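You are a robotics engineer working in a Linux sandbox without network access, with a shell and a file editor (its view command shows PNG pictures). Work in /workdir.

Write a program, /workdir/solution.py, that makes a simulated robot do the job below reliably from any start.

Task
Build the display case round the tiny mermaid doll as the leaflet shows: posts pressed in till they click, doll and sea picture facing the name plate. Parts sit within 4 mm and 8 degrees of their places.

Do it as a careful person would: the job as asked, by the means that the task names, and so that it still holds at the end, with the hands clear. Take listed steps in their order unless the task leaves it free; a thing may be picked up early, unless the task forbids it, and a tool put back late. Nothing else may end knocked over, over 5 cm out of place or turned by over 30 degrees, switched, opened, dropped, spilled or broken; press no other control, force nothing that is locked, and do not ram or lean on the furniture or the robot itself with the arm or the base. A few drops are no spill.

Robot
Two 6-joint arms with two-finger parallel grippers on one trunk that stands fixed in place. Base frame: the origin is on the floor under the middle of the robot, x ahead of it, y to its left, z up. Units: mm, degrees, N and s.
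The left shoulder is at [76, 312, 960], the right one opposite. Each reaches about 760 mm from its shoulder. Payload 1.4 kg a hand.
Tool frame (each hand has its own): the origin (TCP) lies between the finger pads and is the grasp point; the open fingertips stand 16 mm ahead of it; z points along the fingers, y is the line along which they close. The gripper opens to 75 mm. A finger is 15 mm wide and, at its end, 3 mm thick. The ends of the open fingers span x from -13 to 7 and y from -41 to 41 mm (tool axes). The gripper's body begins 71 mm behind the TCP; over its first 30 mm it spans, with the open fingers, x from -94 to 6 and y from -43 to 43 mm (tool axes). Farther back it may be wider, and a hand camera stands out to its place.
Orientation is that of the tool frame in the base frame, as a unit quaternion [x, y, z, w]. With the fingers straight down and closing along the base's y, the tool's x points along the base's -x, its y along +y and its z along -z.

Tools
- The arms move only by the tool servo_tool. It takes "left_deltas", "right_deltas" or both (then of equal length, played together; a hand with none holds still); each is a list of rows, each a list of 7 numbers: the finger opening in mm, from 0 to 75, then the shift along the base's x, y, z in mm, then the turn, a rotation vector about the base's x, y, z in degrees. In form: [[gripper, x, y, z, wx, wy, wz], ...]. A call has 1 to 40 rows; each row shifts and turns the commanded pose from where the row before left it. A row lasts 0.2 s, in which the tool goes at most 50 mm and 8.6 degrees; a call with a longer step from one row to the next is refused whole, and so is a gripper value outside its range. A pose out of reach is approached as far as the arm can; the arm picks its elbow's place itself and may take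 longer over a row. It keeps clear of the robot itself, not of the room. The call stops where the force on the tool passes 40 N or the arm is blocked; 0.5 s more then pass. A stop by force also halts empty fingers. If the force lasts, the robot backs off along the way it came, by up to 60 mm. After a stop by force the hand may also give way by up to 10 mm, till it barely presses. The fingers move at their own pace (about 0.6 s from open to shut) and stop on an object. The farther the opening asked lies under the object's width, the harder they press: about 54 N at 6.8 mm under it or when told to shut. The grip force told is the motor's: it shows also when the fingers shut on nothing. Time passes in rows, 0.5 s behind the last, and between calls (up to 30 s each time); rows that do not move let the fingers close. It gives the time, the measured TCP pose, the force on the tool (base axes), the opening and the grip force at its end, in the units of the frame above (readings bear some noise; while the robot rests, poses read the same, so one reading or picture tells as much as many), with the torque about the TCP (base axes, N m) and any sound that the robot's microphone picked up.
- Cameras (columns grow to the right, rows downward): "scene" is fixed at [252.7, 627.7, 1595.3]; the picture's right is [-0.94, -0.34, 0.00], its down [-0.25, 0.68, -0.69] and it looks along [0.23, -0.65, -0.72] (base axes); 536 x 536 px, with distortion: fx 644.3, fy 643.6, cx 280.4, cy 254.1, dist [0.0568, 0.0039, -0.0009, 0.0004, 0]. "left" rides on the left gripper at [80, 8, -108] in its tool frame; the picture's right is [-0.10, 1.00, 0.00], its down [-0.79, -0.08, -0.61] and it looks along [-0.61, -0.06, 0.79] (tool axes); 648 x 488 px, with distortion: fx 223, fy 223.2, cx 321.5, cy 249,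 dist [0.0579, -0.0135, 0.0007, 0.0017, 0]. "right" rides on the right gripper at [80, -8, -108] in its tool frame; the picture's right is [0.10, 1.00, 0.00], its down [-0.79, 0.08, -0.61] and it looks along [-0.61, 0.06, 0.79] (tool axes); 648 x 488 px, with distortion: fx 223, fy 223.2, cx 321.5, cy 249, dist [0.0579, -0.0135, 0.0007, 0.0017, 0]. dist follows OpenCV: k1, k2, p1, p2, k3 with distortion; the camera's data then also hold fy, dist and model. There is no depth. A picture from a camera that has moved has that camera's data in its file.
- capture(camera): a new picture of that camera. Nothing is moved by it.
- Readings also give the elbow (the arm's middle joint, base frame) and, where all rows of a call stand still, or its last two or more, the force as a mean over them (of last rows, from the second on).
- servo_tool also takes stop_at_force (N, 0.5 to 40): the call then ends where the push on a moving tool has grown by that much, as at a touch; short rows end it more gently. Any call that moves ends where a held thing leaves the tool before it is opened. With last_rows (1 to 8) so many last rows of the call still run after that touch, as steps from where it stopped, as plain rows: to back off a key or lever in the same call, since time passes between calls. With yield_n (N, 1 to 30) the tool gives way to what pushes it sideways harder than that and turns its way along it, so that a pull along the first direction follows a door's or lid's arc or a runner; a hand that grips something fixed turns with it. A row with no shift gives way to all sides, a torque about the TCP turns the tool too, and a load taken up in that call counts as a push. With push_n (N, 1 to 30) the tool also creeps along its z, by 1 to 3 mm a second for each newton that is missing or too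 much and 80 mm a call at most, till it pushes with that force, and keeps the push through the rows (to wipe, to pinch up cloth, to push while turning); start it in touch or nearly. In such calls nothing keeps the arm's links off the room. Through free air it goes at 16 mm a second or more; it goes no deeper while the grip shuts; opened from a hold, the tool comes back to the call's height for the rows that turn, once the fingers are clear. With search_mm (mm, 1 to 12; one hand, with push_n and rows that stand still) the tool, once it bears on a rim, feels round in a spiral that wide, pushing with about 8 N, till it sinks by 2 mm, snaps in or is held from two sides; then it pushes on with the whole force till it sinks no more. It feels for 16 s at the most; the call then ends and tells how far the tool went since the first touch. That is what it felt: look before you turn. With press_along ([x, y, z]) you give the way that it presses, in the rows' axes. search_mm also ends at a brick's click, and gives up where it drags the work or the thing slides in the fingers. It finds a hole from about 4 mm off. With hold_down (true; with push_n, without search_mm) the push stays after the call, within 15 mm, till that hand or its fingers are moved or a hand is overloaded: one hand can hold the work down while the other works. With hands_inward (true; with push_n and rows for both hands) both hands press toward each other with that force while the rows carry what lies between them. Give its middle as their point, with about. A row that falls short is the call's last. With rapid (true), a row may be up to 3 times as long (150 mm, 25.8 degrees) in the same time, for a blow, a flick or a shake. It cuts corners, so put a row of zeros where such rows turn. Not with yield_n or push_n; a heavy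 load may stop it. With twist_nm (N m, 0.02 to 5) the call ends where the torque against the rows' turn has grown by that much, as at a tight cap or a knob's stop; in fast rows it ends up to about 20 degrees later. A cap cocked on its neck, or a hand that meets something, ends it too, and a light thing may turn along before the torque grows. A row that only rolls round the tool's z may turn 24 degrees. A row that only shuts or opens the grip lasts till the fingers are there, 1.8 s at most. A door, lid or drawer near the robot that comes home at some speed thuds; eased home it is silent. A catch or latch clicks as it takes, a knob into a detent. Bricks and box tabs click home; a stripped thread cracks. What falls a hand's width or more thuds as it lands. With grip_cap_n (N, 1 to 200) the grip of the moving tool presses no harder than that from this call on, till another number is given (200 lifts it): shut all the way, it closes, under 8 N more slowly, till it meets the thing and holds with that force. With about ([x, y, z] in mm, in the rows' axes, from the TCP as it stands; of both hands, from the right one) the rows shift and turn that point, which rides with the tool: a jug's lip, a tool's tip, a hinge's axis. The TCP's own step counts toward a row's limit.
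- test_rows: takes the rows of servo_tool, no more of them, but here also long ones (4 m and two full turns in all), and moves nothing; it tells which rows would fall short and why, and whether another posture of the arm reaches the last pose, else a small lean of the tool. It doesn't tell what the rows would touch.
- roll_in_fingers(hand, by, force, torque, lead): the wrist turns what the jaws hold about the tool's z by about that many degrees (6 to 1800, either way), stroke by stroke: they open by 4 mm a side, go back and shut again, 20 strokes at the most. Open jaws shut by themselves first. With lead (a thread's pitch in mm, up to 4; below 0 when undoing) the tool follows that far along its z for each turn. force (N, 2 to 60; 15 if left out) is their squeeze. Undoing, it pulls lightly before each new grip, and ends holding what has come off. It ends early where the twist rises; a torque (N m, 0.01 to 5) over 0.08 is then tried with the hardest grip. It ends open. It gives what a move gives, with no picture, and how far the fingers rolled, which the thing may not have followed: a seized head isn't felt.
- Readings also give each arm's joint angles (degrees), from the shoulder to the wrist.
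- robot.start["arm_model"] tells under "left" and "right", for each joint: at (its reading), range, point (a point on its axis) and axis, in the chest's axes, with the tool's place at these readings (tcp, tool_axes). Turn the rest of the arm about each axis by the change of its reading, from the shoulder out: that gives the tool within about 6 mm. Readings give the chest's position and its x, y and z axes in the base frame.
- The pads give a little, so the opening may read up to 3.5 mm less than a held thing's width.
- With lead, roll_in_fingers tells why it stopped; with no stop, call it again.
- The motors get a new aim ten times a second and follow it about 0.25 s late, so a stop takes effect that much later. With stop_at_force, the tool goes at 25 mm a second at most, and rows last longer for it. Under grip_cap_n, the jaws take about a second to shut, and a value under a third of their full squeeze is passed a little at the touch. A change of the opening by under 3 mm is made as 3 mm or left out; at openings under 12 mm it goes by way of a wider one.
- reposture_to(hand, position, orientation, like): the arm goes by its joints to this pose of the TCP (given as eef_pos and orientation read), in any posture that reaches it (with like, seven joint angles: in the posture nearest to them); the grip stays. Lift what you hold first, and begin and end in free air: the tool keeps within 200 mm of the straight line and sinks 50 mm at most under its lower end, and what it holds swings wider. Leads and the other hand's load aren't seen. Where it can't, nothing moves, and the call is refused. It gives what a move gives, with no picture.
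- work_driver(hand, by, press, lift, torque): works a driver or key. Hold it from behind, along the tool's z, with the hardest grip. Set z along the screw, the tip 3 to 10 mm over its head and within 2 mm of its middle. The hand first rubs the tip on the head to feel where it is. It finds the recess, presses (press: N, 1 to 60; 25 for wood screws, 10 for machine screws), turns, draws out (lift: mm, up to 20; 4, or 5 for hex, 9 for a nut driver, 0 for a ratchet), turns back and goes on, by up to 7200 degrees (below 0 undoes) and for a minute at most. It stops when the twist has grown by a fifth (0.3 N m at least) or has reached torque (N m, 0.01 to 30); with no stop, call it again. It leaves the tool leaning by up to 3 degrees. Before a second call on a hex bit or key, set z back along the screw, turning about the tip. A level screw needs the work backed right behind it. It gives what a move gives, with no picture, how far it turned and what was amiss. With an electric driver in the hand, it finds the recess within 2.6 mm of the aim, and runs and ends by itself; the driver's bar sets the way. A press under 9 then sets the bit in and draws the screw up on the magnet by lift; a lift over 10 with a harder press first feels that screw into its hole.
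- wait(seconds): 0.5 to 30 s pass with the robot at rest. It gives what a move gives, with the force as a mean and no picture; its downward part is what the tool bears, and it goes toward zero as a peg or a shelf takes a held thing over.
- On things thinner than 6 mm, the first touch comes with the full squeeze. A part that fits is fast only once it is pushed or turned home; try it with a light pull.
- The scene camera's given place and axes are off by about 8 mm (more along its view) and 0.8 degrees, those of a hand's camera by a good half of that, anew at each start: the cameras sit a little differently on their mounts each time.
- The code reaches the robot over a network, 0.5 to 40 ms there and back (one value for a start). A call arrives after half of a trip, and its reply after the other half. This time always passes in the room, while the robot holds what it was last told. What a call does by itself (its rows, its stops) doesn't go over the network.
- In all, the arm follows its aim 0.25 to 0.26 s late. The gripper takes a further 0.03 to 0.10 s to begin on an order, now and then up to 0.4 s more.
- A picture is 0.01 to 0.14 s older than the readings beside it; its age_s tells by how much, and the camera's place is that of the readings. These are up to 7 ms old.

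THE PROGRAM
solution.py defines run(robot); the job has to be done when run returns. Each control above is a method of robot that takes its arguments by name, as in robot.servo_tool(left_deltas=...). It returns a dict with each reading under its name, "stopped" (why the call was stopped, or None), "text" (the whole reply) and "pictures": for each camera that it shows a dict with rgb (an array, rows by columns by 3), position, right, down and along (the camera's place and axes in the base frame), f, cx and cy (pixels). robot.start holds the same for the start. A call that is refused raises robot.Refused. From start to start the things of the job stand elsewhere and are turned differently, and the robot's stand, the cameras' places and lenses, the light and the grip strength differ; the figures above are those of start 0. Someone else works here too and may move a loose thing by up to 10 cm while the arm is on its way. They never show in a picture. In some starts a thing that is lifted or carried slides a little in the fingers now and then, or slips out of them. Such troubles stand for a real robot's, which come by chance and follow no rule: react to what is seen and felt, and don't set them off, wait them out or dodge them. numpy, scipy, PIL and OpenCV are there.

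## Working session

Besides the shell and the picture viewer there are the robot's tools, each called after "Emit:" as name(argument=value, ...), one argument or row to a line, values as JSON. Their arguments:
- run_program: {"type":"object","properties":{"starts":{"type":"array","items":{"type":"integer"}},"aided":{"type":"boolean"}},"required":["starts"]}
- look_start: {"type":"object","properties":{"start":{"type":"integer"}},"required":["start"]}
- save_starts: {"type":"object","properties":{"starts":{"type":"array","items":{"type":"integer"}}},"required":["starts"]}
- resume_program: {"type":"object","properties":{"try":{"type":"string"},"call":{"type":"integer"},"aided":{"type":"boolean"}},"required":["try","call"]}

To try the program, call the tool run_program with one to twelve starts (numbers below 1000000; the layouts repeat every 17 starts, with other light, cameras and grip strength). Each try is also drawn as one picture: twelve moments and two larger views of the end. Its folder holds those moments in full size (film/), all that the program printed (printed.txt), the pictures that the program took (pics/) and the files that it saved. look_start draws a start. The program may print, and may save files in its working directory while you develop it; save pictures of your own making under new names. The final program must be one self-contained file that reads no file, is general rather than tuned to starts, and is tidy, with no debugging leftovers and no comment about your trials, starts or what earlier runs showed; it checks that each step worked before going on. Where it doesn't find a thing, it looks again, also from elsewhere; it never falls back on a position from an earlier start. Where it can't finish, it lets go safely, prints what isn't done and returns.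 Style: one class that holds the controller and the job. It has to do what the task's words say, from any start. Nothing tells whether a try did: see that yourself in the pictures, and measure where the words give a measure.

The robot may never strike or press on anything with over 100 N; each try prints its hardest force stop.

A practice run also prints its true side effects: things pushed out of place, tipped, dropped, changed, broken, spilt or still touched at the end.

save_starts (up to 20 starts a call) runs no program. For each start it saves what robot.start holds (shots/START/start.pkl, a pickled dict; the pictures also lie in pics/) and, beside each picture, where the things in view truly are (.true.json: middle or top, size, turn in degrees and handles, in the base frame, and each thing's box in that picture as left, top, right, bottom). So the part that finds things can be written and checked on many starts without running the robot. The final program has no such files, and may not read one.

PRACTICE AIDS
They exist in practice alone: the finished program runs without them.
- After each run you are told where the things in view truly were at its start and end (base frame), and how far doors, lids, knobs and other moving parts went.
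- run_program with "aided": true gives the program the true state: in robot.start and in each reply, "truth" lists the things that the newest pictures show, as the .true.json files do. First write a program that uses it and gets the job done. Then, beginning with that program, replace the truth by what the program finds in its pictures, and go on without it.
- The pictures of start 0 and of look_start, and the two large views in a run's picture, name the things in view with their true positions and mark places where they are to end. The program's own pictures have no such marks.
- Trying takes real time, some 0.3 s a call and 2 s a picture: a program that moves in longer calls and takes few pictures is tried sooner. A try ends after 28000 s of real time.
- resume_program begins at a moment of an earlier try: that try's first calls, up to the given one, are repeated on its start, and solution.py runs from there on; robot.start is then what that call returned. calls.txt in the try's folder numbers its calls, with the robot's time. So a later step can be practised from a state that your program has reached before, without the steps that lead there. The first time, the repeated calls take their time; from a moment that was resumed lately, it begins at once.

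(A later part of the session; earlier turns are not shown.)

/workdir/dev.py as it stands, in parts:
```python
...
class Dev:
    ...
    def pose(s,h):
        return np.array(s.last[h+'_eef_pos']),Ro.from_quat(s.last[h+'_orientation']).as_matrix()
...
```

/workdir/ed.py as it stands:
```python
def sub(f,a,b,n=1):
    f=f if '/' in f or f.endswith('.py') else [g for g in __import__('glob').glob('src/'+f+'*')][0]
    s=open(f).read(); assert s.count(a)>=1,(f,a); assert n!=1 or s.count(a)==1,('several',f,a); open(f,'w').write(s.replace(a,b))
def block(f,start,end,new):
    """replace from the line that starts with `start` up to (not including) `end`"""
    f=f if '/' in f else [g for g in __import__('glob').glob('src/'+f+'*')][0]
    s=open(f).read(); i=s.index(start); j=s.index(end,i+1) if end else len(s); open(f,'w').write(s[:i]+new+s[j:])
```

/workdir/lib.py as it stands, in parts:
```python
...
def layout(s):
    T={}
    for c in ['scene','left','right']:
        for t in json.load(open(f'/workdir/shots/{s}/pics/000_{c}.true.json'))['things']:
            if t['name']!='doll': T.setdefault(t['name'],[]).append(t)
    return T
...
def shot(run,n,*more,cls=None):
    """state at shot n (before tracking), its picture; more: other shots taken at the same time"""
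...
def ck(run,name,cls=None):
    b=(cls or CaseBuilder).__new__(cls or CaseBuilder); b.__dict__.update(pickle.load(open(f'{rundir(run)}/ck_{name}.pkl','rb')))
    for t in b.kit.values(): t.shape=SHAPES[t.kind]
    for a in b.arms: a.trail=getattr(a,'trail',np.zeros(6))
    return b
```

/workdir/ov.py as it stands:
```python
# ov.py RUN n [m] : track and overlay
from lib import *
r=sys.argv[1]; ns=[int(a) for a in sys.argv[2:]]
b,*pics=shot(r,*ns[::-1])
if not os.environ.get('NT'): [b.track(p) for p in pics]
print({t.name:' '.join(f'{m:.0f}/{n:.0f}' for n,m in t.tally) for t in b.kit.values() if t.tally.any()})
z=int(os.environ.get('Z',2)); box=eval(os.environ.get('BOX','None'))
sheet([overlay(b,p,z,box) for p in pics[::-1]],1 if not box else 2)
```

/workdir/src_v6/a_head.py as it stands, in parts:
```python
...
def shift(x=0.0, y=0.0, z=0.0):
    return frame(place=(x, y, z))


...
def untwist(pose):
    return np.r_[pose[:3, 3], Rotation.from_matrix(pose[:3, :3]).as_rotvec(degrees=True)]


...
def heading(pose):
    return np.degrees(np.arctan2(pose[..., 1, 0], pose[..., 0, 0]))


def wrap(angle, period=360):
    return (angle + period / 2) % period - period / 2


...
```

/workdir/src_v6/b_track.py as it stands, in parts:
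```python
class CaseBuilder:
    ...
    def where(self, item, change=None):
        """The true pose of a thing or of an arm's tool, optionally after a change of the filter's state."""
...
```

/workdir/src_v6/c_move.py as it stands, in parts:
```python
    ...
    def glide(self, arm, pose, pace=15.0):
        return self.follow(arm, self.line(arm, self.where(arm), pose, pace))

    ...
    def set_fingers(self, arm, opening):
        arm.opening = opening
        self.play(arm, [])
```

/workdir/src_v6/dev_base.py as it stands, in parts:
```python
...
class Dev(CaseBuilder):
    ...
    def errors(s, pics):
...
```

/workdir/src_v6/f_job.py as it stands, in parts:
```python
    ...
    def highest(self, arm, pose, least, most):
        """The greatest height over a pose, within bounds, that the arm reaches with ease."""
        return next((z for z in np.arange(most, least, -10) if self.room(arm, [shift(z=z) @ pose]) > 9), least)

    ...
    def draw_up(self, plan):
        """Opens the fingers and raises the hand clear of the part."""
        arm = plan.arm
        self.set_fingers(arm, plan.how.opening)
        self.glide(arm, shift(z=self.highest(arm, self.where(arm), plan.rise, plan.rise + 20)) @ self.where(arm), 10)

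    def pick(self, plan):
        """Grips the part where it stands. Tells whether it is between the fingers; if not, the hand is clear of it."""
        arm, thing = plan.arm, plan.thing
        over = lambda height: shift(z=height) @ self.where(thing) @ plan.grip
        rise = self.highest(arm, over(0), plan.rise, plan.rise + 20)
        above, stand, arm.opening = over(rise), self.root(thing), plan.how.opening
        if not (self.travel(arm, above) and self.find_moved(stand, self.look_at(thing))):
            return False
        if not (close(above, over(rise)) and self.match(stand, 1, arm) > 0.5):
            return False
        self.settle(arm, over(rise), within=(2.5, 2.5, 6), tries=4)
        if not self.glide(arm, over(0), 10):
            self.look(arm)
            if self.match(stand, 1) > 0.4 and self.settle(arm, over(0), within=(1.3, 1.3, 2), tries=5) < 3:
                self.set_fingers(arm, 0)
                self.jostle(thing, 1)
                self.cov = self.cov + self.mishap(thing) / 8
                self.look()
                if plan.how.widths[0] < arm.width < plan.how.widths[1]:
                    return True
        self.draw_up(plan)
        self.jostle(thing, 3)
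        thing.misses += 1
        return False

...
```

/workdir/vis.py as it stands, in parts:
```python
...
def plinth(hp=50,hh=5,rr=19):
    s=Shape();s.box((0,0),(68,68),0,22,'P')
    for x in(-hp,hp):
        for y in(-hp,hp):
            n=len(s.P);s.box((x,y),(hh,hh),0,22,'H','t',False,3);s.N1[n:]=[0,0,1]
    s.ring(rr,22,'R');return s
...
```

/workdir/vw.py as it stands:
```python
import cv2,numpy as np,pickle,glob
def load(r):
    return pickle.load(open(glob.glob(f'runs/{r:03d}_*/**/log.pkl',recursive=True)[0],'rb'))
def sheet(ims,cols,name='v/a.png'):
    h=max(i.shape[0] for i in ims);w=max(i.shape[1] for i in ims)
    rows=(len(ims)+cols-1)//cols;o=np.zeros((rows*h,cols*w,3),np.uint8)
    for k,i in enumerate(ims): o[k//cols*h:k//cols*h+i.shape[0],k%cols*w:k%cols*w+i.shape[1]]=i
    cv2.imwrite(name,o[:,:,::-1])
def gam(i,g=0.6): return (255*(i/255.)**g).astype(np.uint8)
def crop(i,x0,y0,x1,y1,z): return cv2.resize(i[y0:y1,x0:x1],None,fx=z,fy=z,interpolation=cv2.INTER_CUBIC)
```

View /workdir/v/a.png

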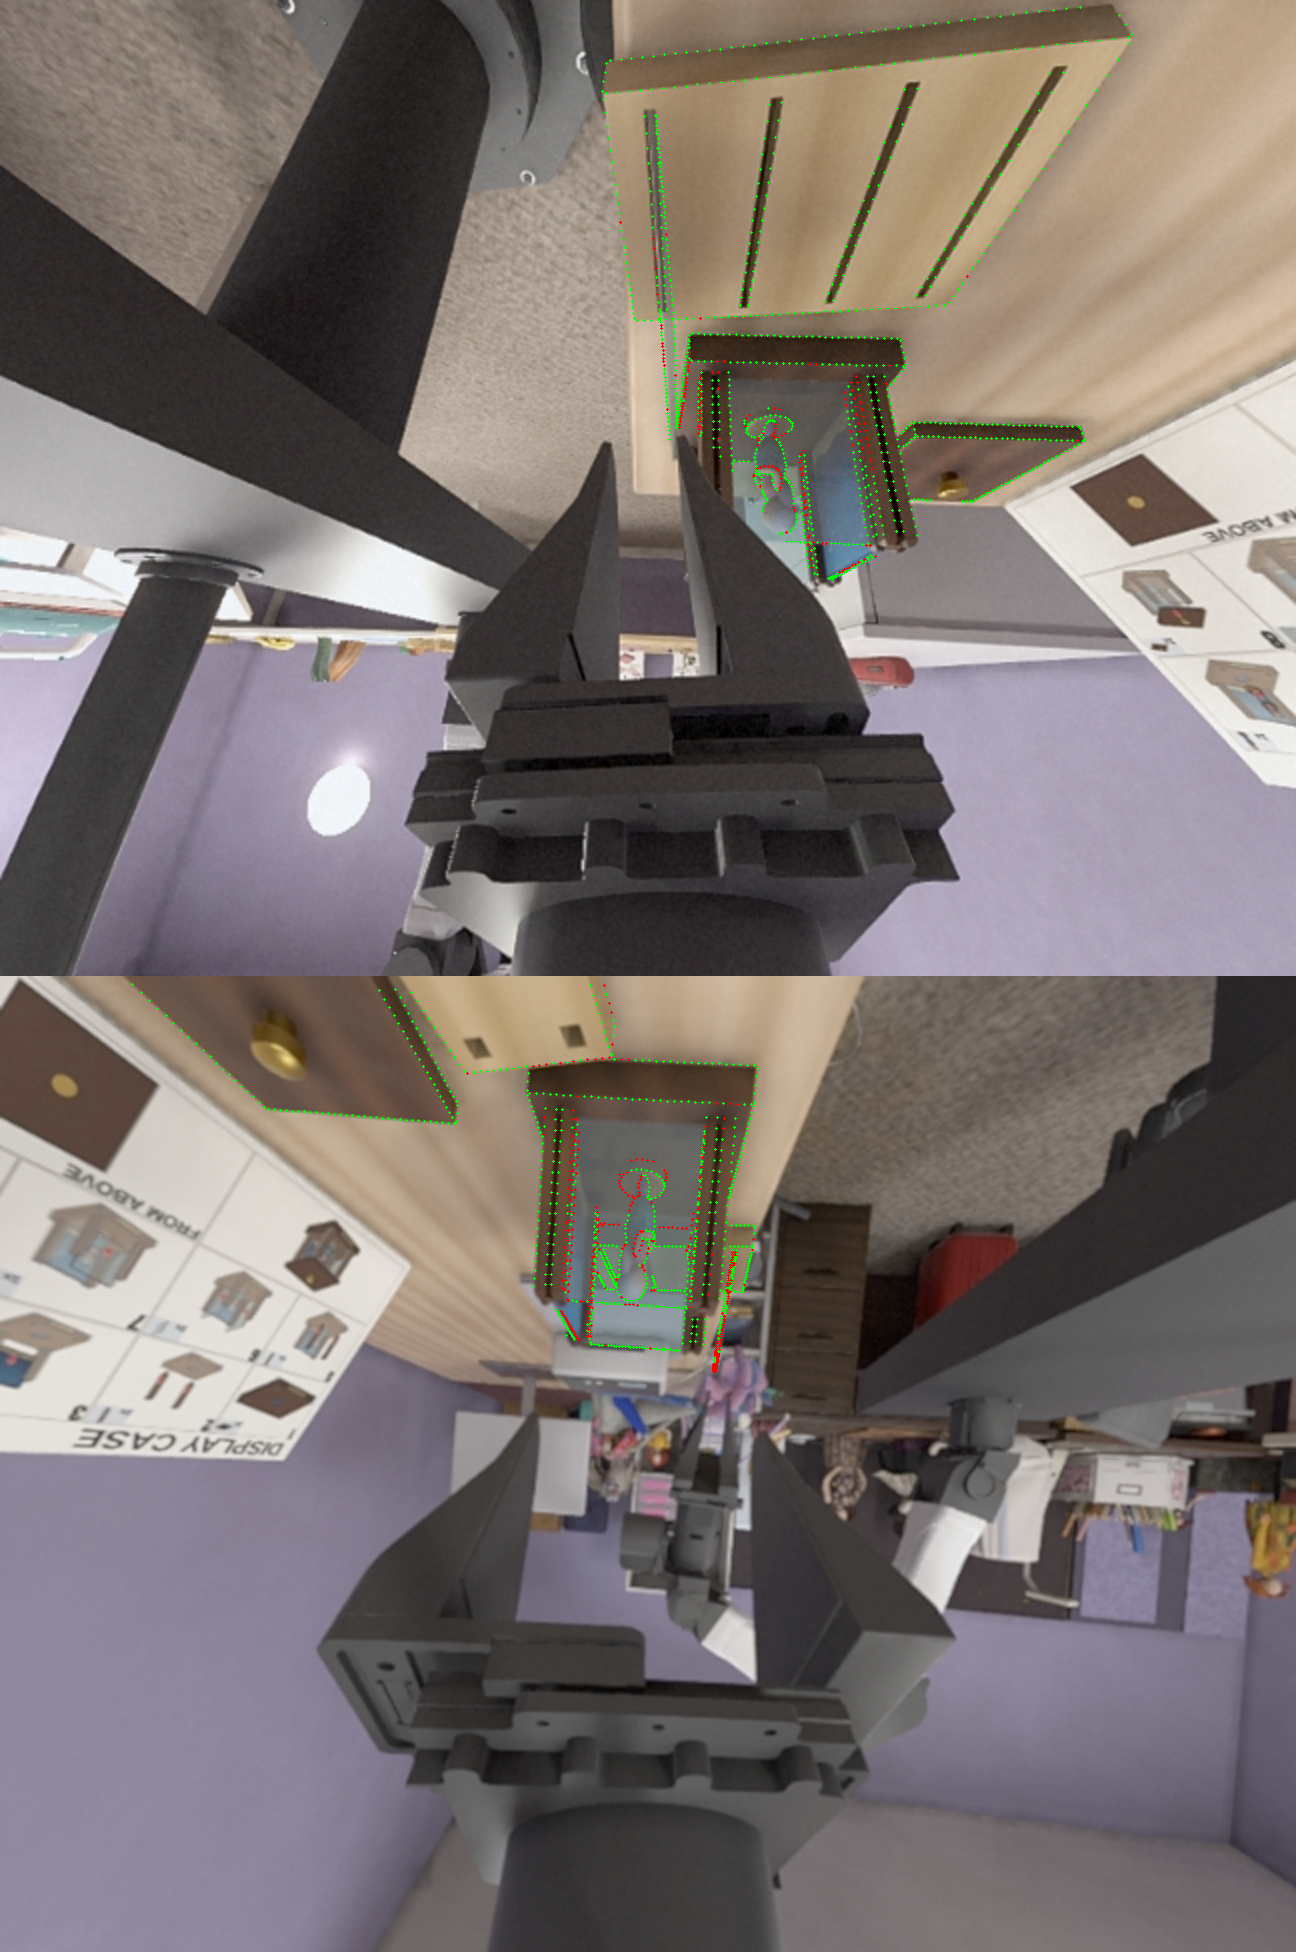

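```bash
cd /workdir && python3 - <<'E'
from ed import *
sub('f_job','over = lambda height: shift(z=height) @ self.where(thing) @ plan.grip','over = lambda height: self.where(thing) @ shift(z=height) @ plan.grip')
sub('f_job','''        """Opens the fingers and raises the hand clear of the part."""
        arm = plan.arm
        self.set_fingers(arm, plan.how.opening)
        self.glide(arm, shift(z=self.highest(arm, self.where(arm), plan.rise, plan.rise + 20)) @ self.where(arm), 10)
''','''        """Opens the fingers and raises the hand along the part, which may lean, till it is clear."""
        arm = plan.arm
        self.set_fingers(arm, plan.how.opening)
        rise = self.highest(arm, self.where(arm), plan.rise, plan.rise + 20)
        self.glide(arm, shift(*rise * self.where(plan.thing)[:3, 2]) @ self.where(arm), 10)
''')
E
awk '/===== right pane/{f=1} /===== front pane/{exit} f{print}' runs/032_start56/log.txt | grep -v '^   #' | cut -c1-230
```

```text
===== right pane 554.0
choose((pane 1),plinth,[50.  0. 22.]y90) -> [pane 1 left az-0 ln35 x0 z105 rooms [34. 17.] clear 14 worth -6.4] cpu0 
arrange_rack((pane 1),[50.  0. 22.]y90) -> True cpu0 
choose((pane 1),plinth,[50.  0. 22.]y90) -> [pane 1 left az-0 ln35 x0 z105 rooms [34. 17.] clear 14 worth -6.4] cpu0 
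viewpoint(right,<(4, 3)>,<dict>,((<(7, 284, 3)>,<(284,)>)),[0.2  0.98 0.  ],pane 1) -> (0.00,[ 375.2 -195.1  969.9]y-105) cpu0 
route(right,[  0.88  -0.98 114.79  46.88  40.72 -65.2 ]) -> <(5, 6)> cpu0 
route(left,[ 14.84  20.25 102.91  46.44  56.04 -79.97]) -> <(14, 6)> cpu0 
  track l181 plinth:75 doll:77 lid:96 rack:69 post0:79 post1:52 post3:53 pane0:55 pane1:52 pane2:46 backdrop:63 
  track r182 plinth:82 doll:88 lid:100 rack:89 block:83 post0:78 post1:74 post2:77 post3:54 pane0:61 pane1:28 pane2:100 backdrop:72 LOOSE:plinth[1 0 0 0 0 0] 
find_moved(rack,(pic181,pic182)) -> True cpu0 
  track l183 plinth:56 doll:45 lid:94 rack:70 post0:65 post1:37 post3:57 pane0:42 pane1:52 
  track l184 plinth:64 doll:72 lid:99 rack:70 post0:56 post1:36 post3:57 pane0:43 pane1:66 pane2:42 backdrop:50 
  track r185 plinth:81 doll:86 lid:100 rack:84 block:86 post0:75 post1:80 post2:72 post3:55 pane0:63 pane1:32 pane2:84 backdrop:75 
pick() -> True cpu2 astray [-34.8 197.2 -17.3   3.9  -3.6 -84.8]
  track l186 plinth:71 doll:75 lid:96 rack:68 block:58 post0:84 post1:39 post2:49 post3:53 pane0:59 pane1:46 pane2:73 backdrop:65 
  track r187 plinth:85 doll:83 lid:100 rack:92 block:90 post0:81 post1:85 post2:73 post3:52 pane0:50 pane1:58 pane2:87 backdrop:67 LOOSE:block[1 0 0 0 0 0] 
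  track l186 pane1:41  OFF pane 1[-2. -7.  9.]y1t5
  track r187 pane1:69  OFF pane 1[-1. -9.  5.]y1t5
refit(pane 1,<list>,<(122, 122)>,(pic186,pic187)) -> None cpu1 
lift() -> True cpu2 astray [-31.8 178.  141.8  -3.3 -11.4 -84.5]
route(left,[ 46.83  45.21  42.64  70.86 104.16  32.07]) -> <(21, 6)> cpu0 
  track l188 plinth:72 doll:75 lid:100 rack:93 block:61 post0:100 post1:50 post2:36 post3:54 pane1:74 pane2:97 backdrop:47 LOOSE:pane 1[-18   0  -5   0   9   0] 
  track r189 plinth:86 doll:85 lid:100 rack:90 block:98 post0:77 post1:77 post2:75 post3:52 pane0:37 pane1:69 pane2:76 backdrop:58 
search((pic188,pic189),plinth,[430.1  -5.6 730. ]y-102,125) -> ([429.6  -4.6 730. ]y-102,0.51) cpu4 
  track l188 plinth:72 doll:78 post0:100 post1:73 post2:69 post3:54 pane2:99 backdrop:45 
  track r189 plinth:82 doll:86 post0:77 post1:76 post2:76 post3:54 pane2:77 backdrop:58 
try_out(plinth,[429.6  -4.6 730. ]y-102,(pic188,pic189),0.86) -> False cpu0 
find_moved(plinth,(pic188,pic189)) -> True cpu4 
route(left,[ 48.45  37.18  53.31  61.24 109.57  31.46]) -> <(6, 6)> cpu0 
  track l190 plinth:73 doll:70 lid:97 rack:87 block:65 post1:82 post3:61 pane1:79 pane2:92 backdrop:57 LOOSE:block[-1  0  0  0  0  0] 
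  track r191 plinth:84 doll:81 lid:100 rack:88 block:96 post0:81 post1:73 post2:78 post3:57 pane0:60 pane1:79 pane2:67 backdrop:50 LOOSE:block[2 1 0 0 0 0] 
search((pic190,pic191),plinth,[430.1  -5.6 730. ]y-102,125) -> ([429.1  -4.8 730. ]y-102,0.52) cpu5 
  track l190 plinth:77 doll:71 post1:73 post3:65 pane2:88 backdrop:52 
  track r191 plinth:85 doll:83 post0:81 post1:73 post2:78 post3:56 pane2:67 backdrop:53 
try_out(plinth,[429.1  -4.8 730. ]y-102,(pic190,pic191),0.85) -> False cpu0 
find_moved(plinth,(pic190,pic191)) -> True cpu5 
  track l192 plinth:78 doll:72 lid:98 rack:84 block:76 post1:69 post3:64 pane1:76 pane2:96 backdrop:48 LOOSE:block[-2 -1  0  0  0  0] 
  track r193 plinth:85 doll:84 lid:99 rack:86 block:95 post0:80 post1:79 post2:83 post3:57 pane0:66 pane1:80 pane2:85 backdrop:66 LOOSE:block[1 1 0 0 0 0] 
  track l194 plinth:74 doll:70 lid:99 rack:87 block:60 post1:60 post3:59 pane1:80 pane2:100 backdrop:53 
  track r195 plinth:85 doll:88 lid:99 rack:88 block:93 post0:80 post1:78 post2:80 post3:56 pane0:66 pane1:79 pane2:75 backdrop:66 
align() -> True cpu1 astray [  2.1  -0.6 114.3   0.3  -0.3   0.1]
  track l196 plinth:73 doll:63 lid:99 rack:89 block:48 post1:73 post3:63 pane1:76 pane2:100 backdrop:48 
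  track r197 plinth:83 doll:86 lid:99 rack:81 block:94 post0:77 post1:71 post2:79 post3:52 pane0:63 pane1:90 pane2:72 backdrop:49 LOOSE:plinth[1 0 0 0 0 0] 
sink() -> False cpu0 astray [  4.6  -3.5 114.4  -0.7  -1.5   0.3]
viewpoint(right,<(4, 3)>,<dict>,((<(6, 284, 3)>,<(284,)>)),[0.21 0.98 0.  ],pane 1) -> (0.00,[ 375.4 -196.1  969.9]y-105) cpu0 
route(right,[  0.67  -0.86 114.76  47.03  40.65 -65.5 ]) -> [[  0.67  -0.86 114.76  47.03  40.65 -65.5 ]] cpu0 
  track l198 plinth:65 doll:60 lid:100 rack:88 block:37 post1:80 post3:67 pane1:71 pane2:96 backdrop:51 
  track r199 plinth:81 doll:85 lid:99 rack:90 block:95 post0:80 post1:69 post2:77 post3:48 pane0:57 pane1:81 pane2:62 backdrop:61 
search((pic198,pic199),plinth,[430.2  -5.8 730. ]y-101,125) -> ([428.8  -6.4 730. ]y-101,0.49) cpu5 
  track l198 plinth:61 doll:60 post1:73 post3:67 pane2:96 backdrop:46 
  track r199 plinth:79 doll:85 post0:80 post1:71 post2:76 post3:48 pane2:62 backdrop:62 
try_out(plinth,[428.8  -6.4 730. ]y-101,(pic198,pic199),0.84) -> False cpu0 
find_moved(plinth,(pic198,pic199)) -> True cpu6 
  track l200 plinth:81 doll:66 lid:100 rack:86 block:71 post1:77 post3:64 pane1:80 pane2:97 backdrop:50 LOOSE:block[-1  0  0  0  0  0] 
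  track r201 plinth:75 doll:84 lid:99 rack:91 block:96 post0:79 post1:71 post2:77 post3:49 pane0:58 pane1:86 pane2:64 backdrop:64 LOOSE:block[1 1 0 0 0 0] 
  track l202 plinth:85 doll:68 lid:98 rack:88 block:60 post1:75 post3:67 pane1:80 pane2:97 backdrop:49 
  track r203 plinth:73 doll:82 lid:99 rack:90 block:97 post0:79 post1:71 post2:79 post3:51 pane0:65 pane1:82 pane2:54 backdrop:69 
align() -> True cpu1 astray [  0.8  -0.2 112.3  -0.1   0.    0. ]
  track l204 plinth:86 doll:76 lid:100 rack:84 block:66 post1:61 post3:65 pane1:78 pane2:90 backdrop:53 
  track r205 plinth:78 doll:82 lid:100 rack:90 block:91 post0:79 post1:74 post2:78 post3:49 pane0:61 pane1:78 pane2:63 backdrop:64 LOOSE:block[1 0 0 0 0 0] 
  track l206 plinth:88 doll:80 lid:99 rack:82 block:75 post0:100 post1:50 post2:91 post3:58 pane1:74 pane2:94 backdrop:51 LOOSE:block[-2  0  0  0  0  0] 
  track r207 plinth:83 doll:78 lid:98 rack:92 block:91 post0:79 post1:71 post2:72 post3:49 pane0:52 pane1:73 pane2:61 backdrop:63 LOOSE:block[2 0 0 0 0 0] 
  track l208 plinth:89 doll:74 lid:97 rack:70 block:72 post0:87 post1:49 post2:77 post3:53 pane1:71 pane2:100 backdrop:57 LOOSE:block[-2 -1  0  0  0  0] 
  track r209 plinth:79 doll:73 lid:99 rack:93 block:94 post0:77 post1:68 post2:65 post3:47 pane0:66 pane1:91 pane2:70 backdrop:65 LOOSE:block[2 0 0 0 0 0] 
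  track l210 plinth:86 doll:79 lid:100 rack:65 block:70 post0:91 post1:62 post2:79 post3:56 pane2:97 backdrop:88 LOOSE:all 
  track r211 plinth:72 doll:64 lid:99 rack:92 block:90 post0:76 post1:56 post2:69 post3:49 pane0:65 pane1:74 backdrop:72 LOOSE:block[1 1 0 0 0 0] 
  track l212 plinth:90 doll:79 lid:93 rack:59 block:78 post0:86 post1:76 post2:77 post3:54 pane2:100 backdrop:76 LOOSE:block[-1  0  0  0  0  0] 
  track r213 plinth:73 doll:60 lid:99 rack:90 block:94 post0:78 post1:54 post2:70 post3:48 pane0:51 backdrop:71 LOOSE:block[1 0 0 0 0 0] 
sink() -> True cpu2 astray [ 0.4  0.6 -0.1  0.4 -0.1  0.1]
place(g,20) -> True cpu22 astray [ 0.4  0.6 -0.1  0.4 -0.1  0.1]
  track l214 plinth:88 doll:80 lid:96 rack:72 block:69 post0:89 post1:54 post2:82 post3:57 pane1:100 pane2:97 backdrop:57 LOOSE:block[-2 -1  0  0  0  0] 
  track r215 plinth:74 doll:61 lid:100 rack:93 block:96 post0:78 post1:58 post2:69 post3:52 pane0:63 pane1:80 pane2:100 backdrop:67 LOOSE:block[2 0 0 0 0 0] 
seen_in_place() -> True cpu0 astray [-0.  -0.1  0.7  0.1  0.1 -0.5]
bring() -> True cpu26 astray [-0.  -0.1  0.7  0.1  0.1 -0.5]
CHECKPOINT front_pane call 572
```

```bash
cd /workdir && Z=2 BOX='(100,0,600,300)' python3 ov.py 032_start56 184 185 && python3 - <<'E'
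from lib import *
for n in (20,60,100,140,184,240):
    b,p=shot('032_start56',n)
    for a in b.arms: print(n,a.name,a.errors[:16].round(2))
    print({k:(b.kit[k].pose[:3,3].round(1),untwist(b.kit[k].pose)[3:].round(1)) for k in ('plinth','block','rack')})
E
awk '/===== left back post/{exit} {print}' runs/032_start56/log.txt | grep -v '^   #' | grep -v '^route\|^viewpoint' | cut -c1-200
```

```text
{'plinth': '64/100 88/107', 'doll': '60/82 107/126', 'lid': '138/141 80/80', 'rack': '185/267 93/109', 'block': '0/0 38/40', 'post 0': '12/22 70/93', 'post 1': '28/80 107/138', 'post 2': '0/0 100/138', 'post 3': '77/138 44/82', 'pane 0': '42/96 44/75', 'pane 1': '40/60 13/71', 'pane 2': '5/12 26/32', 'backdrop': '18/35 27/36'}
20 left [ 0.81 -0.69  0.53 -1.98 -2.37  1.44  5.05  4.18  3.74 -0.49 -0.15 -0.47  0.09  0.23  1.09  6.18]
20 right [-2.66  0.76 -0.61  4.65 -0.73 -1.43 -0.39 -1.63  2.45 -0.52  0.48  0.35 -0.01  0.32  0.79  0.27]
{'plinth': (array([430.5,  -3.3, 730. ]), array([  -0. ,   -0. , -100.6])), 'block': (array([ 459.7, -129.7,  730. ]), array([-0. ,  0. , 84.7])), 'rack': (array([473.3, 142.8, 730. ]), array([  -0. ,   -0. , -100.8]))}
60 left [ 0.76 -0.68  0.09 -1.3  -2.6   1.06  4.84  4.16  2.93 -0.66 -0.07 -0.59  0.07  0.46  1.33  1.84]
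60 right [-2.59 -0.19 -0.62  4.99 -0.36 -1.05 -1.15 -1.65  3.02 -0.41  0.77  0.34  0.03  0.31  0.9  -2.18]
{'plinth': (array([430.4,  -1.8, 730. ]), array([  -0. ,    0. , -100.9])), 'block': (array([ 459.3, -128.1,  730. ]), array([-0.,  0., 85.])), 'rack': (array([458.6, 143.8, 730. ]), array([ -0. ,  -0. , -97.9]))}
100 left [ 0.73 -0.9   0.02 -0.82 -2.51  1.08  4.64  4.32  2.85 -0.6  -0.01 -0.65  0.07  0.47  0.91  0.79]
100 right [-2.66  0.04 -0.77  4.77 -0.74 -0.92 -1.24 -1.64  2.98 -0.41  0.81  0.34  0.03  0.2   0.95 -2.94]
{'plinth': (array([428.6,  -3.3, 730. ]), array([   0. ,    0. , -100.7])), 'block': (array([ 456.9, -128.9,  730. ]), array([-0. ,  0. , 84.1])), 'rack': (array([444.7, 144.8, 730. ]), array([  0. ,  -0. , -96.5]))}
140 left [ 0.41 -0.77 -0.18 -0.55 -2.82  0.89  5.06  4.46  2.6  -0.58 -0.19 -0.7   0.04  0.55  0.42  0.86]
140 right [-2.55 -0.38 -0.28  4.96 -0.06 -1.   -0.85 -1.55  2.53 -0.43  0.67  0.4   0.02  0.31  0.9  -3.72]
{'plinth': (array([429.2,  -3.2, 730. ]), array([   0. ,    0. , -100.9])), 'block': (array([ 457.3, -129. ,  730. ]), array([-0. ,  0. , 84.3])), 'rack': (array([446.1, 144.7, 730. ]), array([  0. ,  -0. , -95.7]))}
184 left [ 1.03 -0.02 -0.47 -1.08 -2.49  1.04  4.93  4.38  2.55 -0.64 -0.15 -0.74  0.03  0.58  0.51  1.2 ]
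184 right [-2.91 -0.4  -0.1   4.91 -0.18 -1.18 -0.7  -1.55  2.39 -0.44  0.62  0.41  0.02  0.33  0.81 -2.98]
{'plinth': (array([430. ,  -5.9, 730. ]), array([   0. ,    0. , -101.7])), 'block': (array([ 457.4, -131.8,  730. ]), array([-0. ,  0. , 84.1])), 'rack': (array([447.3, 143. , 730. ]), array([  0. ,  -0. , -96.2]))}
240 left [ 1.08 -0.09 -0.6  -1.08 -2.21  1.07  4.84  4.24  2.57 -0.7  -0.14 -0.74  0.06  0.57  0.6   1.16]
240 right [-2.88 -0.37 -0.42  5.16 -0.51 -1.14 -0.58 -1.61  2.3  -0.48  0.57  0.42  0.01  0.35  0.85 -2.53]
{'plinth': (array([431. ,  -4.7, 730. ]), array([  -0. ,    0. , -101.4])), 'block': (array([ 458.1, -131.1,  730. ]), array([-0.,  0., 84.])), 'rack': (array([469.3, 139.6, 730. ]), array([ -0. ,   0. , -99.5]))}
search((pic3),plinth) -> ([467.8  38.  730. ]y-10,0.81) cpu0 
search((pic4),plinth) -> ([398.8  50.1 730. ]y-18,0.78) cpu0 
search((pic5),plinth) -> ([443.   43.2 730. ]y-101,0.83) cpu0 
search((pic6),plinth) -> ([417.8  37.6 730. ]y-104,0.89) cpu0 
search((pic7),plinth) -> ([461.   10.3 730. ]y-98,0.74) cpu0 
  track l8 plinth:60 
search((pic3,pic4,pic5,pic6,pic7,pic8),doll) -> ([601.6  78.6 730. ]y-159,0.77) cpu7 
close_look(doll) -> left cpu0 
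  track l9 plinth:83 LOOSE:plinth[-2  2  0  0  0  0] 
search((pic9),doll,[601.6  78.6 730. ]y-159,35) -> ([600.7  75.  730. ]y14,0.43) cpu1 
  track l9 doll:38  OFF doll[-6. -2.  1.]y-175t0
  track l9 doll:54  OFF doll[-6. -2.  1.]y-10t0
refit(doll,<list>,<(122, 122)>,(pic9)) -> None cpu1 
try_out(doll,[600.7  75.  730. ]y14,(pic9)) -> False cpu1 
search((pic3,pic4,pic5,pic6,pic7,pic8,pic9),lid) -> ([ 602.2 -118.2  730. ]y-11,0.81) cpu2 
close_look(lid) -> right cpu0 
  track r10 plinth:83 
search((pic3,pic4,pic5,pic6,pic7,pic8,pic9,pic10),lid,[ 602.2 -118.2  730. ]y-11,35) -> ([ 603.6 -123.1  730. ]y-11,0.80) cpu2 
  track r10 lid:79 
try_out(lid,[ 603.6 -123.1  730. ]y-11,(pic10)) -> True cpu0 
search((pic3,pic4,pic5,pic6,pic7,pic8,pic9,pic10),rack) -> ([469.  147.3 730. ]y-100,0.79) cpu7 
close_look(rack) -> left cpu0 
  track l11 plinth:84 lid:81 
search(<list>,rack,[469.  147.3 730. ]y-100,35) -> ([472.2 146.9 730. ]y-100,0.81) cpu7 
  track l11 rack:83 pane0:80 pane1:61 pane2:49 backdrop:72 
try_out(rack,[472.2 146.9 730. ]y-100,(pic11)) -> True cpu0 
search(<list>,block) -> ([ 459.5 -124.7  730. ]y-95,0.57) cpu6 
close_look(block) -> right cpu1 
  track r12 plinth:94 lid:72 rack:90 pane0:71 pane1:76 pane2:66 backdrop:60 
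search(<list>,block,[ 459.5 -124.7  730. ]y-95,35) -> ([ 457.7 -125.7  730. ]y85,0.60) cpu7 
  track r12 block:89 post0:100 post1:96 post2:71 post3:80 
try_out(block,[ 457.7 -125.7  730. ]y85,(pic12)) -> True cpu0 
  track r13 plinth:99 lid:100 rack:84 post0:89 post2:66 post3:47 pane1:81 pane2:89 backdrop:61 
search((pic7,pic8,pic9,pic10,pic11,pic12,pic13),doll) -> ([602.8  70.9 730. ]y-174,0.69) cpu3 
close_look(doll) -> left cpu0 
  track l14 plinth:83 lid:93 block:100 post0:97 post2:89 pane2:7 backdrop:48 
search((pic14),doll,[602.8  70.9 730. ]y-174,35) -> ([607.4  68.2 730. ]y-173,0.72) cpu1 
  track l14 doll:78 
refit(doll,<list>,<(122, 122)>,(pic14)) -> None cpu1 
try_out(doll,[607.4  68.2 730. ]y-173,(pic14)) -> True cpu1 
CHECKPOINT left_back_post call 27
```

View /workdir/v/a.png

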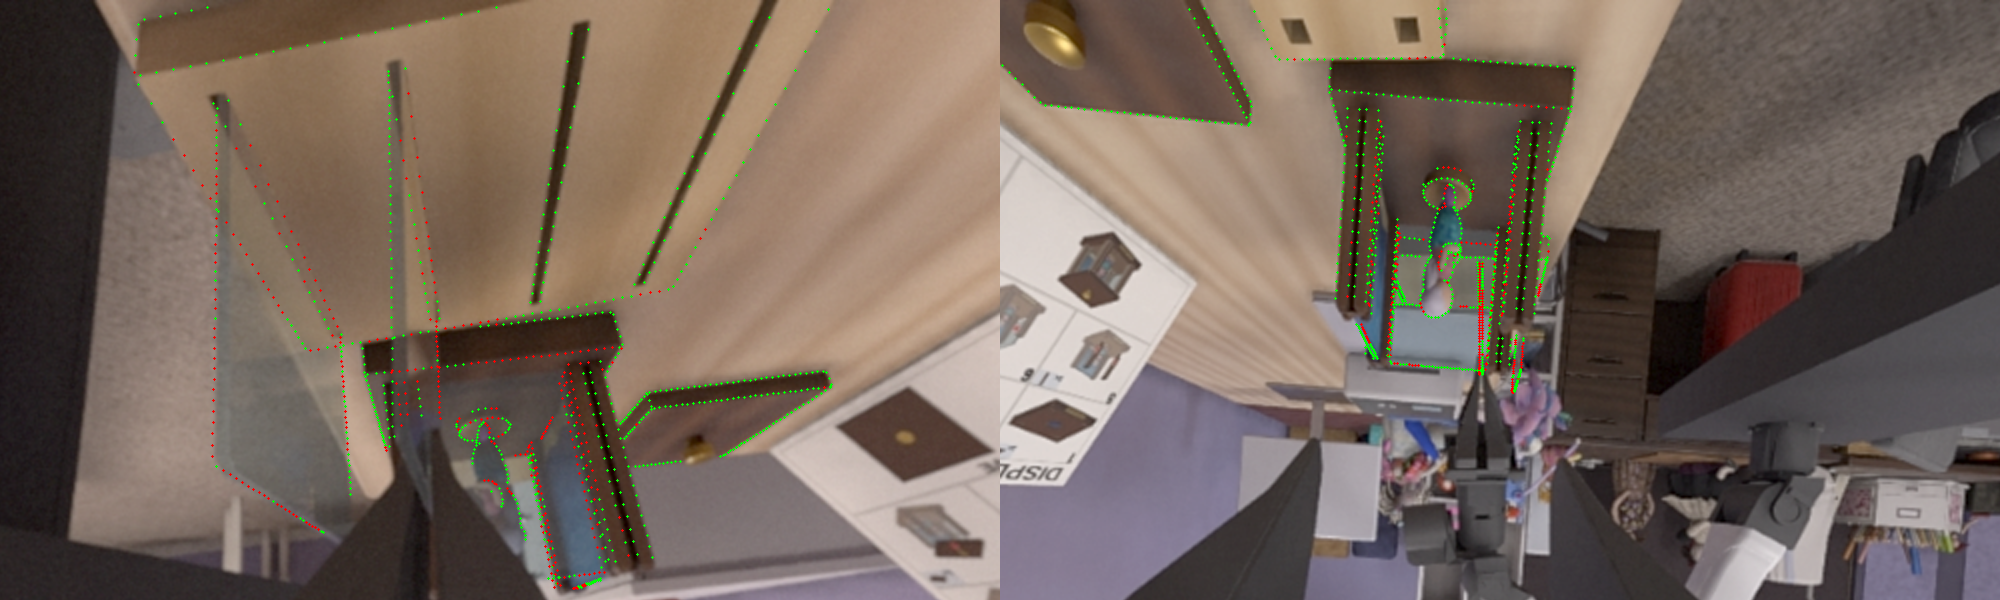

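```bash
cd /workdir && cat > t47.py <<'E'
from lib import *
import re
rows=[]
for d in sorted(glob.glob('runs/02[89]_*')+glob.glob('runs/03*_*')):
    s=int(d.split('start')[1])
    for name in ('left_back_post','lid'):
        try: b=ck(d,name)
        except Exception: continue
        T=layout(s%17)['case plinth'][0]; P=b.plinth.pose
        rows.append((s%17,s,name[:3],f"{b.arms[0].errors[:6].round(1)} {b.arms[0].errors[15]:.0f} {b.arms[1].errors[:6].round(1)} {b.arms[1].errors[15]:.0f} d{(P[:2,3]-T['centre'][:2]).round()} y{wrap(heading(P)-T['yaw'],90):.1f}"))
for r in sorted(rows): print(*r)
E
python3 t47.py
```

```text
0 51 lef [ 0.2 -0.4 -0.1 -1.2  0.1 -0.3] 4 [-0.8  0.1 -0.3  0.6 -1.  -1.1] 0 d[ 2. -2.] y-0.4
0 51 lid [ 0.5 -0.7 -0.1 -1.1  0.1 -0.5] 2 [-0.9 -0.3  0.   0.3 -0.7 -1.1] 0 d[ 1. -3.] y-0.6
1 35 lef [ 1.3 -1.3  0.1 -4.3  0.1 -0.9] 5 [-1.3  0.9 -0.9  2.1  1.8 -0.2] 2 d[  9. -10.] y-1.9
1 35 lid [ 2.6 -0.5 -1.  -4.4  0.5 -0.4] 2 [-2.2  0.3 -0.2  1.7  2.2 -0.4] 1 d[ 11. -18.] y-2.8
1 52 lef [ 1.1 -1.7  0.4 -4.8 -0.  -0.9] 6 [-1.1  1.  -0.5  2.2  1.8 -0.4] 1 d[  7. -10.] y-2.2
1 52 lid [ 2.7 -0.7 -1.  -4.2  0.7 -0.3] 1 [-2.2  0.1 -0.4  2.2  2.  -0.8] -0 d[ 11. -17.] y-2.6
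2 53 lef [-0.1 -0.  -0.4  2.7  1.7 -0.7] -2 [ 0.6 -0.5  0.  -0.6  0.1 -1.3] 4 d[-8.  5.] y0.9
2 53 lid [-0.1 -0.6 -0.   2.4  1.8 -0.8] -2 [ 1.1 -0.3  0.2 -0.   0.2 -1.3] 2 d[-9.  6.] y0.7
3 54 lef [-0.6  0.8 -1.1  1.2 -0.1 -1.7] 8 [-0.8  0.  -0.6  1.1 -1.   1.9] 2 d[ 0. -1.] y-0.3
3 54 lid [-0.2 -0.4 -0.7  1.2  0.4 -1. ] -0 [-0.5 -0.2 -0.4  0.8 -1.   2.1] 1 d[-2.  2.] y0.0
4 55 lef [ 0.8 -0.6  0.4 -1.1  0.2 -2.2] 3 [-1.2  1.  -0.5  2.4 -1.2 -5.1] -0 d[-2. -4.] y-0.9
4 55 lid [ 1.2 -0.8  0.5 -1.6  0.5 -2.2] 4 [-1.5  0.7 -0.2  2.3 -1.  -5.1] 1 d[-2. -6.] y-1.1
5 56 lef [ 0.5 -0.7  1.  -2.4 -2.8  1. ] 8 [-2.3  1.  -0.8  4.8 -0.6 -1. ] 0 d[ -4. -12.] y-1.8
5 56 lid [ 1.1 -0.2 -0.5 -1.1 -2.2  1.1] 1 [-2.9 -0.4 -0.3  5.1 -0.5 -1.1] -3 d[ -3. -16.] y-2.4
6 40 lef [-0.6 -0.3 -0.5 -0.5  0.3  0.9] 4 [ 0.3 -0.9 -0.3 -1.9  0.2  0.3] 2 d[10.  1.] y2.0
6 40 lid [-0.8 -0.7 -0.4 -0.5  0.2  0.1] 0 [ 0.7 -0.1 -0.4 -2.   0.3  0. ] 4 d[5. 5.] y1.5
9 43 lef [-1.1  0.4 -0.6  3.1  1.2  0.6] -2 [ 1.  -1.4  0.3 -2.2 -0.9  0.7] 4 d[-7.  9.] y1.7
9 43 lid [-1.4 -0.3 -0.5  3.3  1.4  0.3] -3 [ 1.2 -1.1  0.9 -2.5 -1.3  0.4] 3 d[-10.  11.] y1.7
10 44 lef [-0.7  2.3 -2.5  4.7  0.4 -2.4] 2 [ 0.9 -0.3  0.  -1.8 -0.3 -2.1] 4 d[-0.  5.] y1.5
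10 44 lid [-2.3  0.1 -0.7  5.3  0.3 -3. ] -5 [ 2.5 -0.  -0.4 -1.7 -0.1 -1.6] 3 d[-5. 16.] y2.6
10 61 lef [-0.8  2.1 -2.7  4.7  0.4 -2.7] 2 [ 0.7 -0.9  0.1 -1.8 -0.3 -2.2] 3 d[-1.  4.] y1.2
10 61 lid [-2.3 -0.1 -0.7  4.7  0.3 -2.9] -3 [ 2.2  0.1 -0.3 -1.8  0.  -2. ] 3 d[-6. 15.] y2.5
11 28 lef [ 1.3 -0.5 -0.3 -2.5  2.7  1. ] 5 [-0.2  0.2 -0.8 -0.9  1.3  0.6] 2 d[10. -3.] y-0.3
11 28 lid [ 1.5 -0.5  0.1 -3.2  2.7  0.7] 4 [-0.4  0.2 -0.5 -1.2  1.4  0.8] 4 d[10. -4.] y-0.8
11 45 lef [ 1.1 -0.3 -0.3 -3.   2.6  0.6] 4 [-0.1 -0.2 -0.3 -1.1  1.7  1. ] 1 d[11. -3.] y-0.6
11 45 lid [ 1.4 -0.5  0.2 -3.2  2.8  0.7] 3 [-0.4 -0.2  0.  -1.4  1.3  0.5] 4 d[11. -3.] y-0.9
12 46 lef [ 0.2  0.1 -0.6  0.5  0.8  1.7] 2 [ 0.6 -0.2  0.2 -0.3  1.7 -2.8] 4 d[-1. -2.] y-0.1
12 46 lid [ 0.2 -0.6  0.   0.1  1.2  1.9] 2 [ 0.7 -0.3 -0.1 -0.3  1.7 -3.2] 2 d[-2. -1.] y0.2
13 47 lef [-1.1  0.5 -0.8  1.4  0.2  0.5] 4 [ 1.6 -0.5 -0.4 -1.3  1.9 -4. ] 2 d[2. 3.] y0.9
13 47 lid [-1.  -0.7  0.1  1.2  0.5  1. ] 1 [ 1.9 -0.6 -0.7 -1.2  2.5 -4. ] 2 d[1. 6.] y1.5
14 48 lef [ 0.6  0.  -0.1 -2.9  0.2  0.7] 7 [-0.4 -0.5 -0.2 -2.1 -0.4 -3.8] 2 d[10. -3.] y-0.2
14 48 lid [ 0.2 -0.1 -0.6 -2.8  0.1 -0.2] 3 [-0.5  0.1 -0.1 -2.3 -0.2 -4. ] 4 d[12. -2.] y-0.1
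15 49 lef [-0.7  0.5 -0.3  0.4 -0.   3.9] 5 [-0.4 -0.5 -0.4  0.3 -1.4 -1.7] -0 d[ 0. -1.] y0.6
15 49 lid [-0.3 -0.4 -0.2  0.2  0.3  4.4] 1 [-0.6 -0.9  0.6 -0.6 -1.4 -1.7] 2 d[ 0. -1.] y0.3
16 50 lef [-1.   0.9 -0.5  3.4  0.3  1.2] 3 [ 1.7 -1.6  0.5 -3.1 -0.1 -5. ] 1 d[-11.   5.] y1.0
16 50 lid [-2.9  0.  -0.7  4.   0.   1.5] -2 [ 2.7 -0.5 -0.3 -3.5 -0.2 -6.2] 1 d[-11.  15.] y2.7
```

```bash
cd /workdir && cat t30.py; echo ------; cat t31.py; echo -----; cat t22.py; grep -n "RISE" src/*.py | cut -c1-170
```

```text
# independent camera fits against truth-anchored things
from lib import *
TN={'plinth':'case plinth','lid':'case lid','block':'post block','rack':'slotted block'}
D={}
for run in sys.argv[1:]:
    run=rundir(run); N=len(glob.glob(run+'/shot*.pkl')); rows={-1:[],1:[]}; seen={}
    for n in range(3,N-2):
        st,p=rawshot(run,n)
        for t in p['truth'] or []: seen[t['name']]=t
        side=p['arm'].side
        if n<15 or (rows[side] and np.abs(rows[side][-1][0]-p['joints']).max()<4): continue
        b0,pic=shot(run,n); b,_=shot(run,n+2)
        for a,a0 in zip(b.arms,b0.arms): a.joints,a.loads,a.trail,a.width=a0.joints,a0.loads,a0.trail,a0.width
        a=pic.arm=b.arms[side>0]
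        things=[t for t in b.known() if t.name in TN and t.parent is None]
        tp=seen['case plinth']; T=shift(*tp['centre'][:2],TABLE)@spin(z=tp['yaw'])
        B=min((b.plinth.pose@spin(z=k) for k in (0,90,180,270)),key=lambda P:abs(heading(inv(T)@P))); fix=T@inv(B)
        b.cov[:]=0
        for t in things:
            if t is b.plinth: continue
            b.loosen(t,(2,2,0,0,0,1))
        b.loosen(a,[1]*6)
        tg=b.targets(pic,things)
        if not any(t.thing is b.plinth and len(t.edges)>120 for t in tg): continue
        f=b.fit(pic,tg,b.cov)
        for k in range(2):
            b.accept(f.change,b.cov); tg=b.targets(pic,things); f=b.fit(pic,tg,b.cov,0*f.change)
        if f.share<.75: continue
        b.accept(f.change,f.cov); W=b.ways(a); P=b.where(a); W=adjoint(shift(*-P[:3,3]))@W
        C=W@b.cov@W.T; R=np.kron(np.eye(2),fix[:3,:3])
        rows[side].append((a.joints+a.trail,fix@P,a.told,a.held and a.held.kind,T,R@C@R.T,n))
    print(run,len(rows[-1]),len(rows[1]),flush=True); D[run]=rows
pickle.dump(D,open('cal30.pkl','wb'))
------
from lib import *
from scipy.optimize import least_squares
D=pickle.load(open('cal30.pkl','rb'))
for run,rows in D.items():
  for side,R in rows.items():
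    if len(R)<6: continue
    E=np.array([gap(r[2],r[1]) for r in R])
    Ws=[np.linalg.inv(np.linalg.cholesky(r[5]+np.diag([.6,.6,.6,.12,.12,.12])**2)) for r in R]
    def raw(x):
        G=shift(*R[0][4][:3,3]+[x[11],x[12],0])@spin(z=x[9])@shift(*-R[0][4][:3,3])
        return np.array([gap(shift(z=x[10])@chain(side,r[0]+x[:6]+bending(side,r[0])@x[6:9])[0]@twist(x[13:19]),G@r[1]) for r in R])
    def res(x): return np.concatenate([W@g for W,g in zip(Ws,raw(x))]+[(x[6:9]-USUAL_SAG)/(.04,.15,.3),[x[9]/.3,x[10]/3,x[11]/.5,x[12]/.5],x[13:19]/(1,1,1,.3,.3,.3)])
    s=least_squares(res,np.r_[np.zeros(6),USUAL_SAG,np.zeros(10)],loss='soft_l1',f_scale=2)
    print(run[-11:],side,len(R),'|pos|',norm(E[:,:3]).mean().round(1),'|rot|',norm(E[:,3:]).mean().round(1),'| fit',s.x[:11].round(1),'rms',np.sqrt((raw(s.x)**2).mean(0)).round(1),'chi',np.sqrt((s.fun**2).mean()).round(1),flush=True)
-----
from lib import *
from multiprocessing import Pool
# calibration from the saved survey pictures
ST=pickle.load(open('shots/0/start.pkl','rb'))
def one(run):
    b=CaseBuilder(Record(start=ST)); out=[run[5:]]; T=[]; b.random=np.random.default_rng(int(os.environ.get('SEED',1)))
    for a in b.arms:
        sl=a.slot[:6]
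        if os.environ.get('COR'): b.cov[np.ix_(sl,sl)]=COR@COR.T
    def load(n):
        st,p=rawshot(run,n); pic=revive(p)
        T.extend(t for t in pic.truth or [] if 'plinth' in t['name'])
        for a,oa in zip(b.arms,st['arms']): a.joints,a.loads,a.width,a.trail,a.mount=oa.joints,oa.loads,oa.width,getattr(oa,'trail',np.zeros(6)),oa.mount
        pic.arm=b.arms[pic.arm.side>0]; pic.joints,pic.loads=pic.arm.joints,pic.arm.loads; b.mask_hand(pic); pic.n=n
        return pic
    for n in (1,2): b.calibrate_camera(load(n))
    b.outlooks=lambda:(load(n) for n in range(3,9))
    f=b.sight_plinth
    def g(pic):
        r=f(pic); out.append(f"{pic.arm.name[0]}{pic.n}{'*' if r is not None else ' '}"); return r
    b.sight_plinth=g
    try: al=b.calibrate_arms()
    except RuntimeError as e: return ' '.join(out)+str(e),99
    e=np.r_[b.plinth.pose[:2,3]-T[0]['centre'][:2],wrap(heading(b.plinth.pose)-T[0]['yaw'],360 if b.plinth.front_known else 90)]
    s=' '.join(out).ljust(38)+' err '+str(e.round())+' '+' '.join(str(a.errors[:6].round(1)) for a in b.arms)+'F'*b.plinth.front_known
    for n in range(3,9):
        pic=load(n)
        for a in b.arms:
            sl=a.slot[PLAY]; a.errors[PLAY]=0; b.cov[sl]=0; b.cov[:,sl]=0; b.cov[sl,sl]=PLAY_SPREAD**2
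        b.study(pic); s+=f' {100*b.match(b.plinth):.0f}'
    return s,norm(e[:2])
COR=np.diag([.4,.55,.55,2.8,1.6,2.8]); COR[0,4]=.4*1.6; COR[1,3]=.35*2.8; COR[2,3]=-.3*2.8
runs=[r for r in sorted(glob.glob('runs/017_start*')+glob.glob('runs/02[23]_start*')) if os.path.exists(r+'/shot008.pkl')]
with Pool(2) as p:
    E=[]
    for o,e in p.imap(one,runs): print(o,flush=True); E.append(e)
print('mean err',np.mean(E),np.max(E))
src/a_head.py:37:OFFSET, MOUNT, SAG, RISE, PLAY = slice(0, 6), slice(6, 12), slice(12, 15), 15, slice(16, 22)
src/b_track.py:98:            return shift(z=errors[RISE]) @ chain(item.side, self.posture(item, errors))[0]
src/c_move.py:56:        return solve(arm.side, shift(z=-arm.errors[RISE]) @ pose)
src/d_plan.py:11:        return (np.concatenate([links, carry_by_each(poses, balls[:, :3])], 1) + arm.errors[RISE] * UP,
```

```bash
cd /workdir && sed -i "s/pickle.dump(D,open('cal30.pkl','wb'))/pickle.dump(D,open(os.environ.get('OUT','cal30.pkl'),'wb'))/" t30.py && export OMP_NUM_THREADS=1 OPENBLAS_NUM_THREADS=1 && (OUT=calA.pkl python3 t30.py runs/032_* runs/028_start{35,40,43} > o1.txt 2>&1 & OUT=calB.pkl python3 t30.py runs/031_* runs/028_start{28,44,45} > o2.txt 2>&1; wait); cat o1.txt o2.txt | tr '\n' ';'
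```

```text
runs/032_start51 15 21;runs/032_start52 15 13;runs/032_start53 20 7;runs/032_start54 13 21;runs/032_start55 16 12;runs/032_start56 13 15;runs/028_start35 16 13;runs/028_start40 27 8;runs/028_start43 20 5;runs/031_start46 16 15;runs/031_start47 12 19;runs/031_start48 22 13;runs/031_start49 25 16;runs/031_start50 26 5;runs/031_start61 20 16;runs/028_start28 24 9;runs/028_start44 23 18;runs/028_start45 28 10;
```

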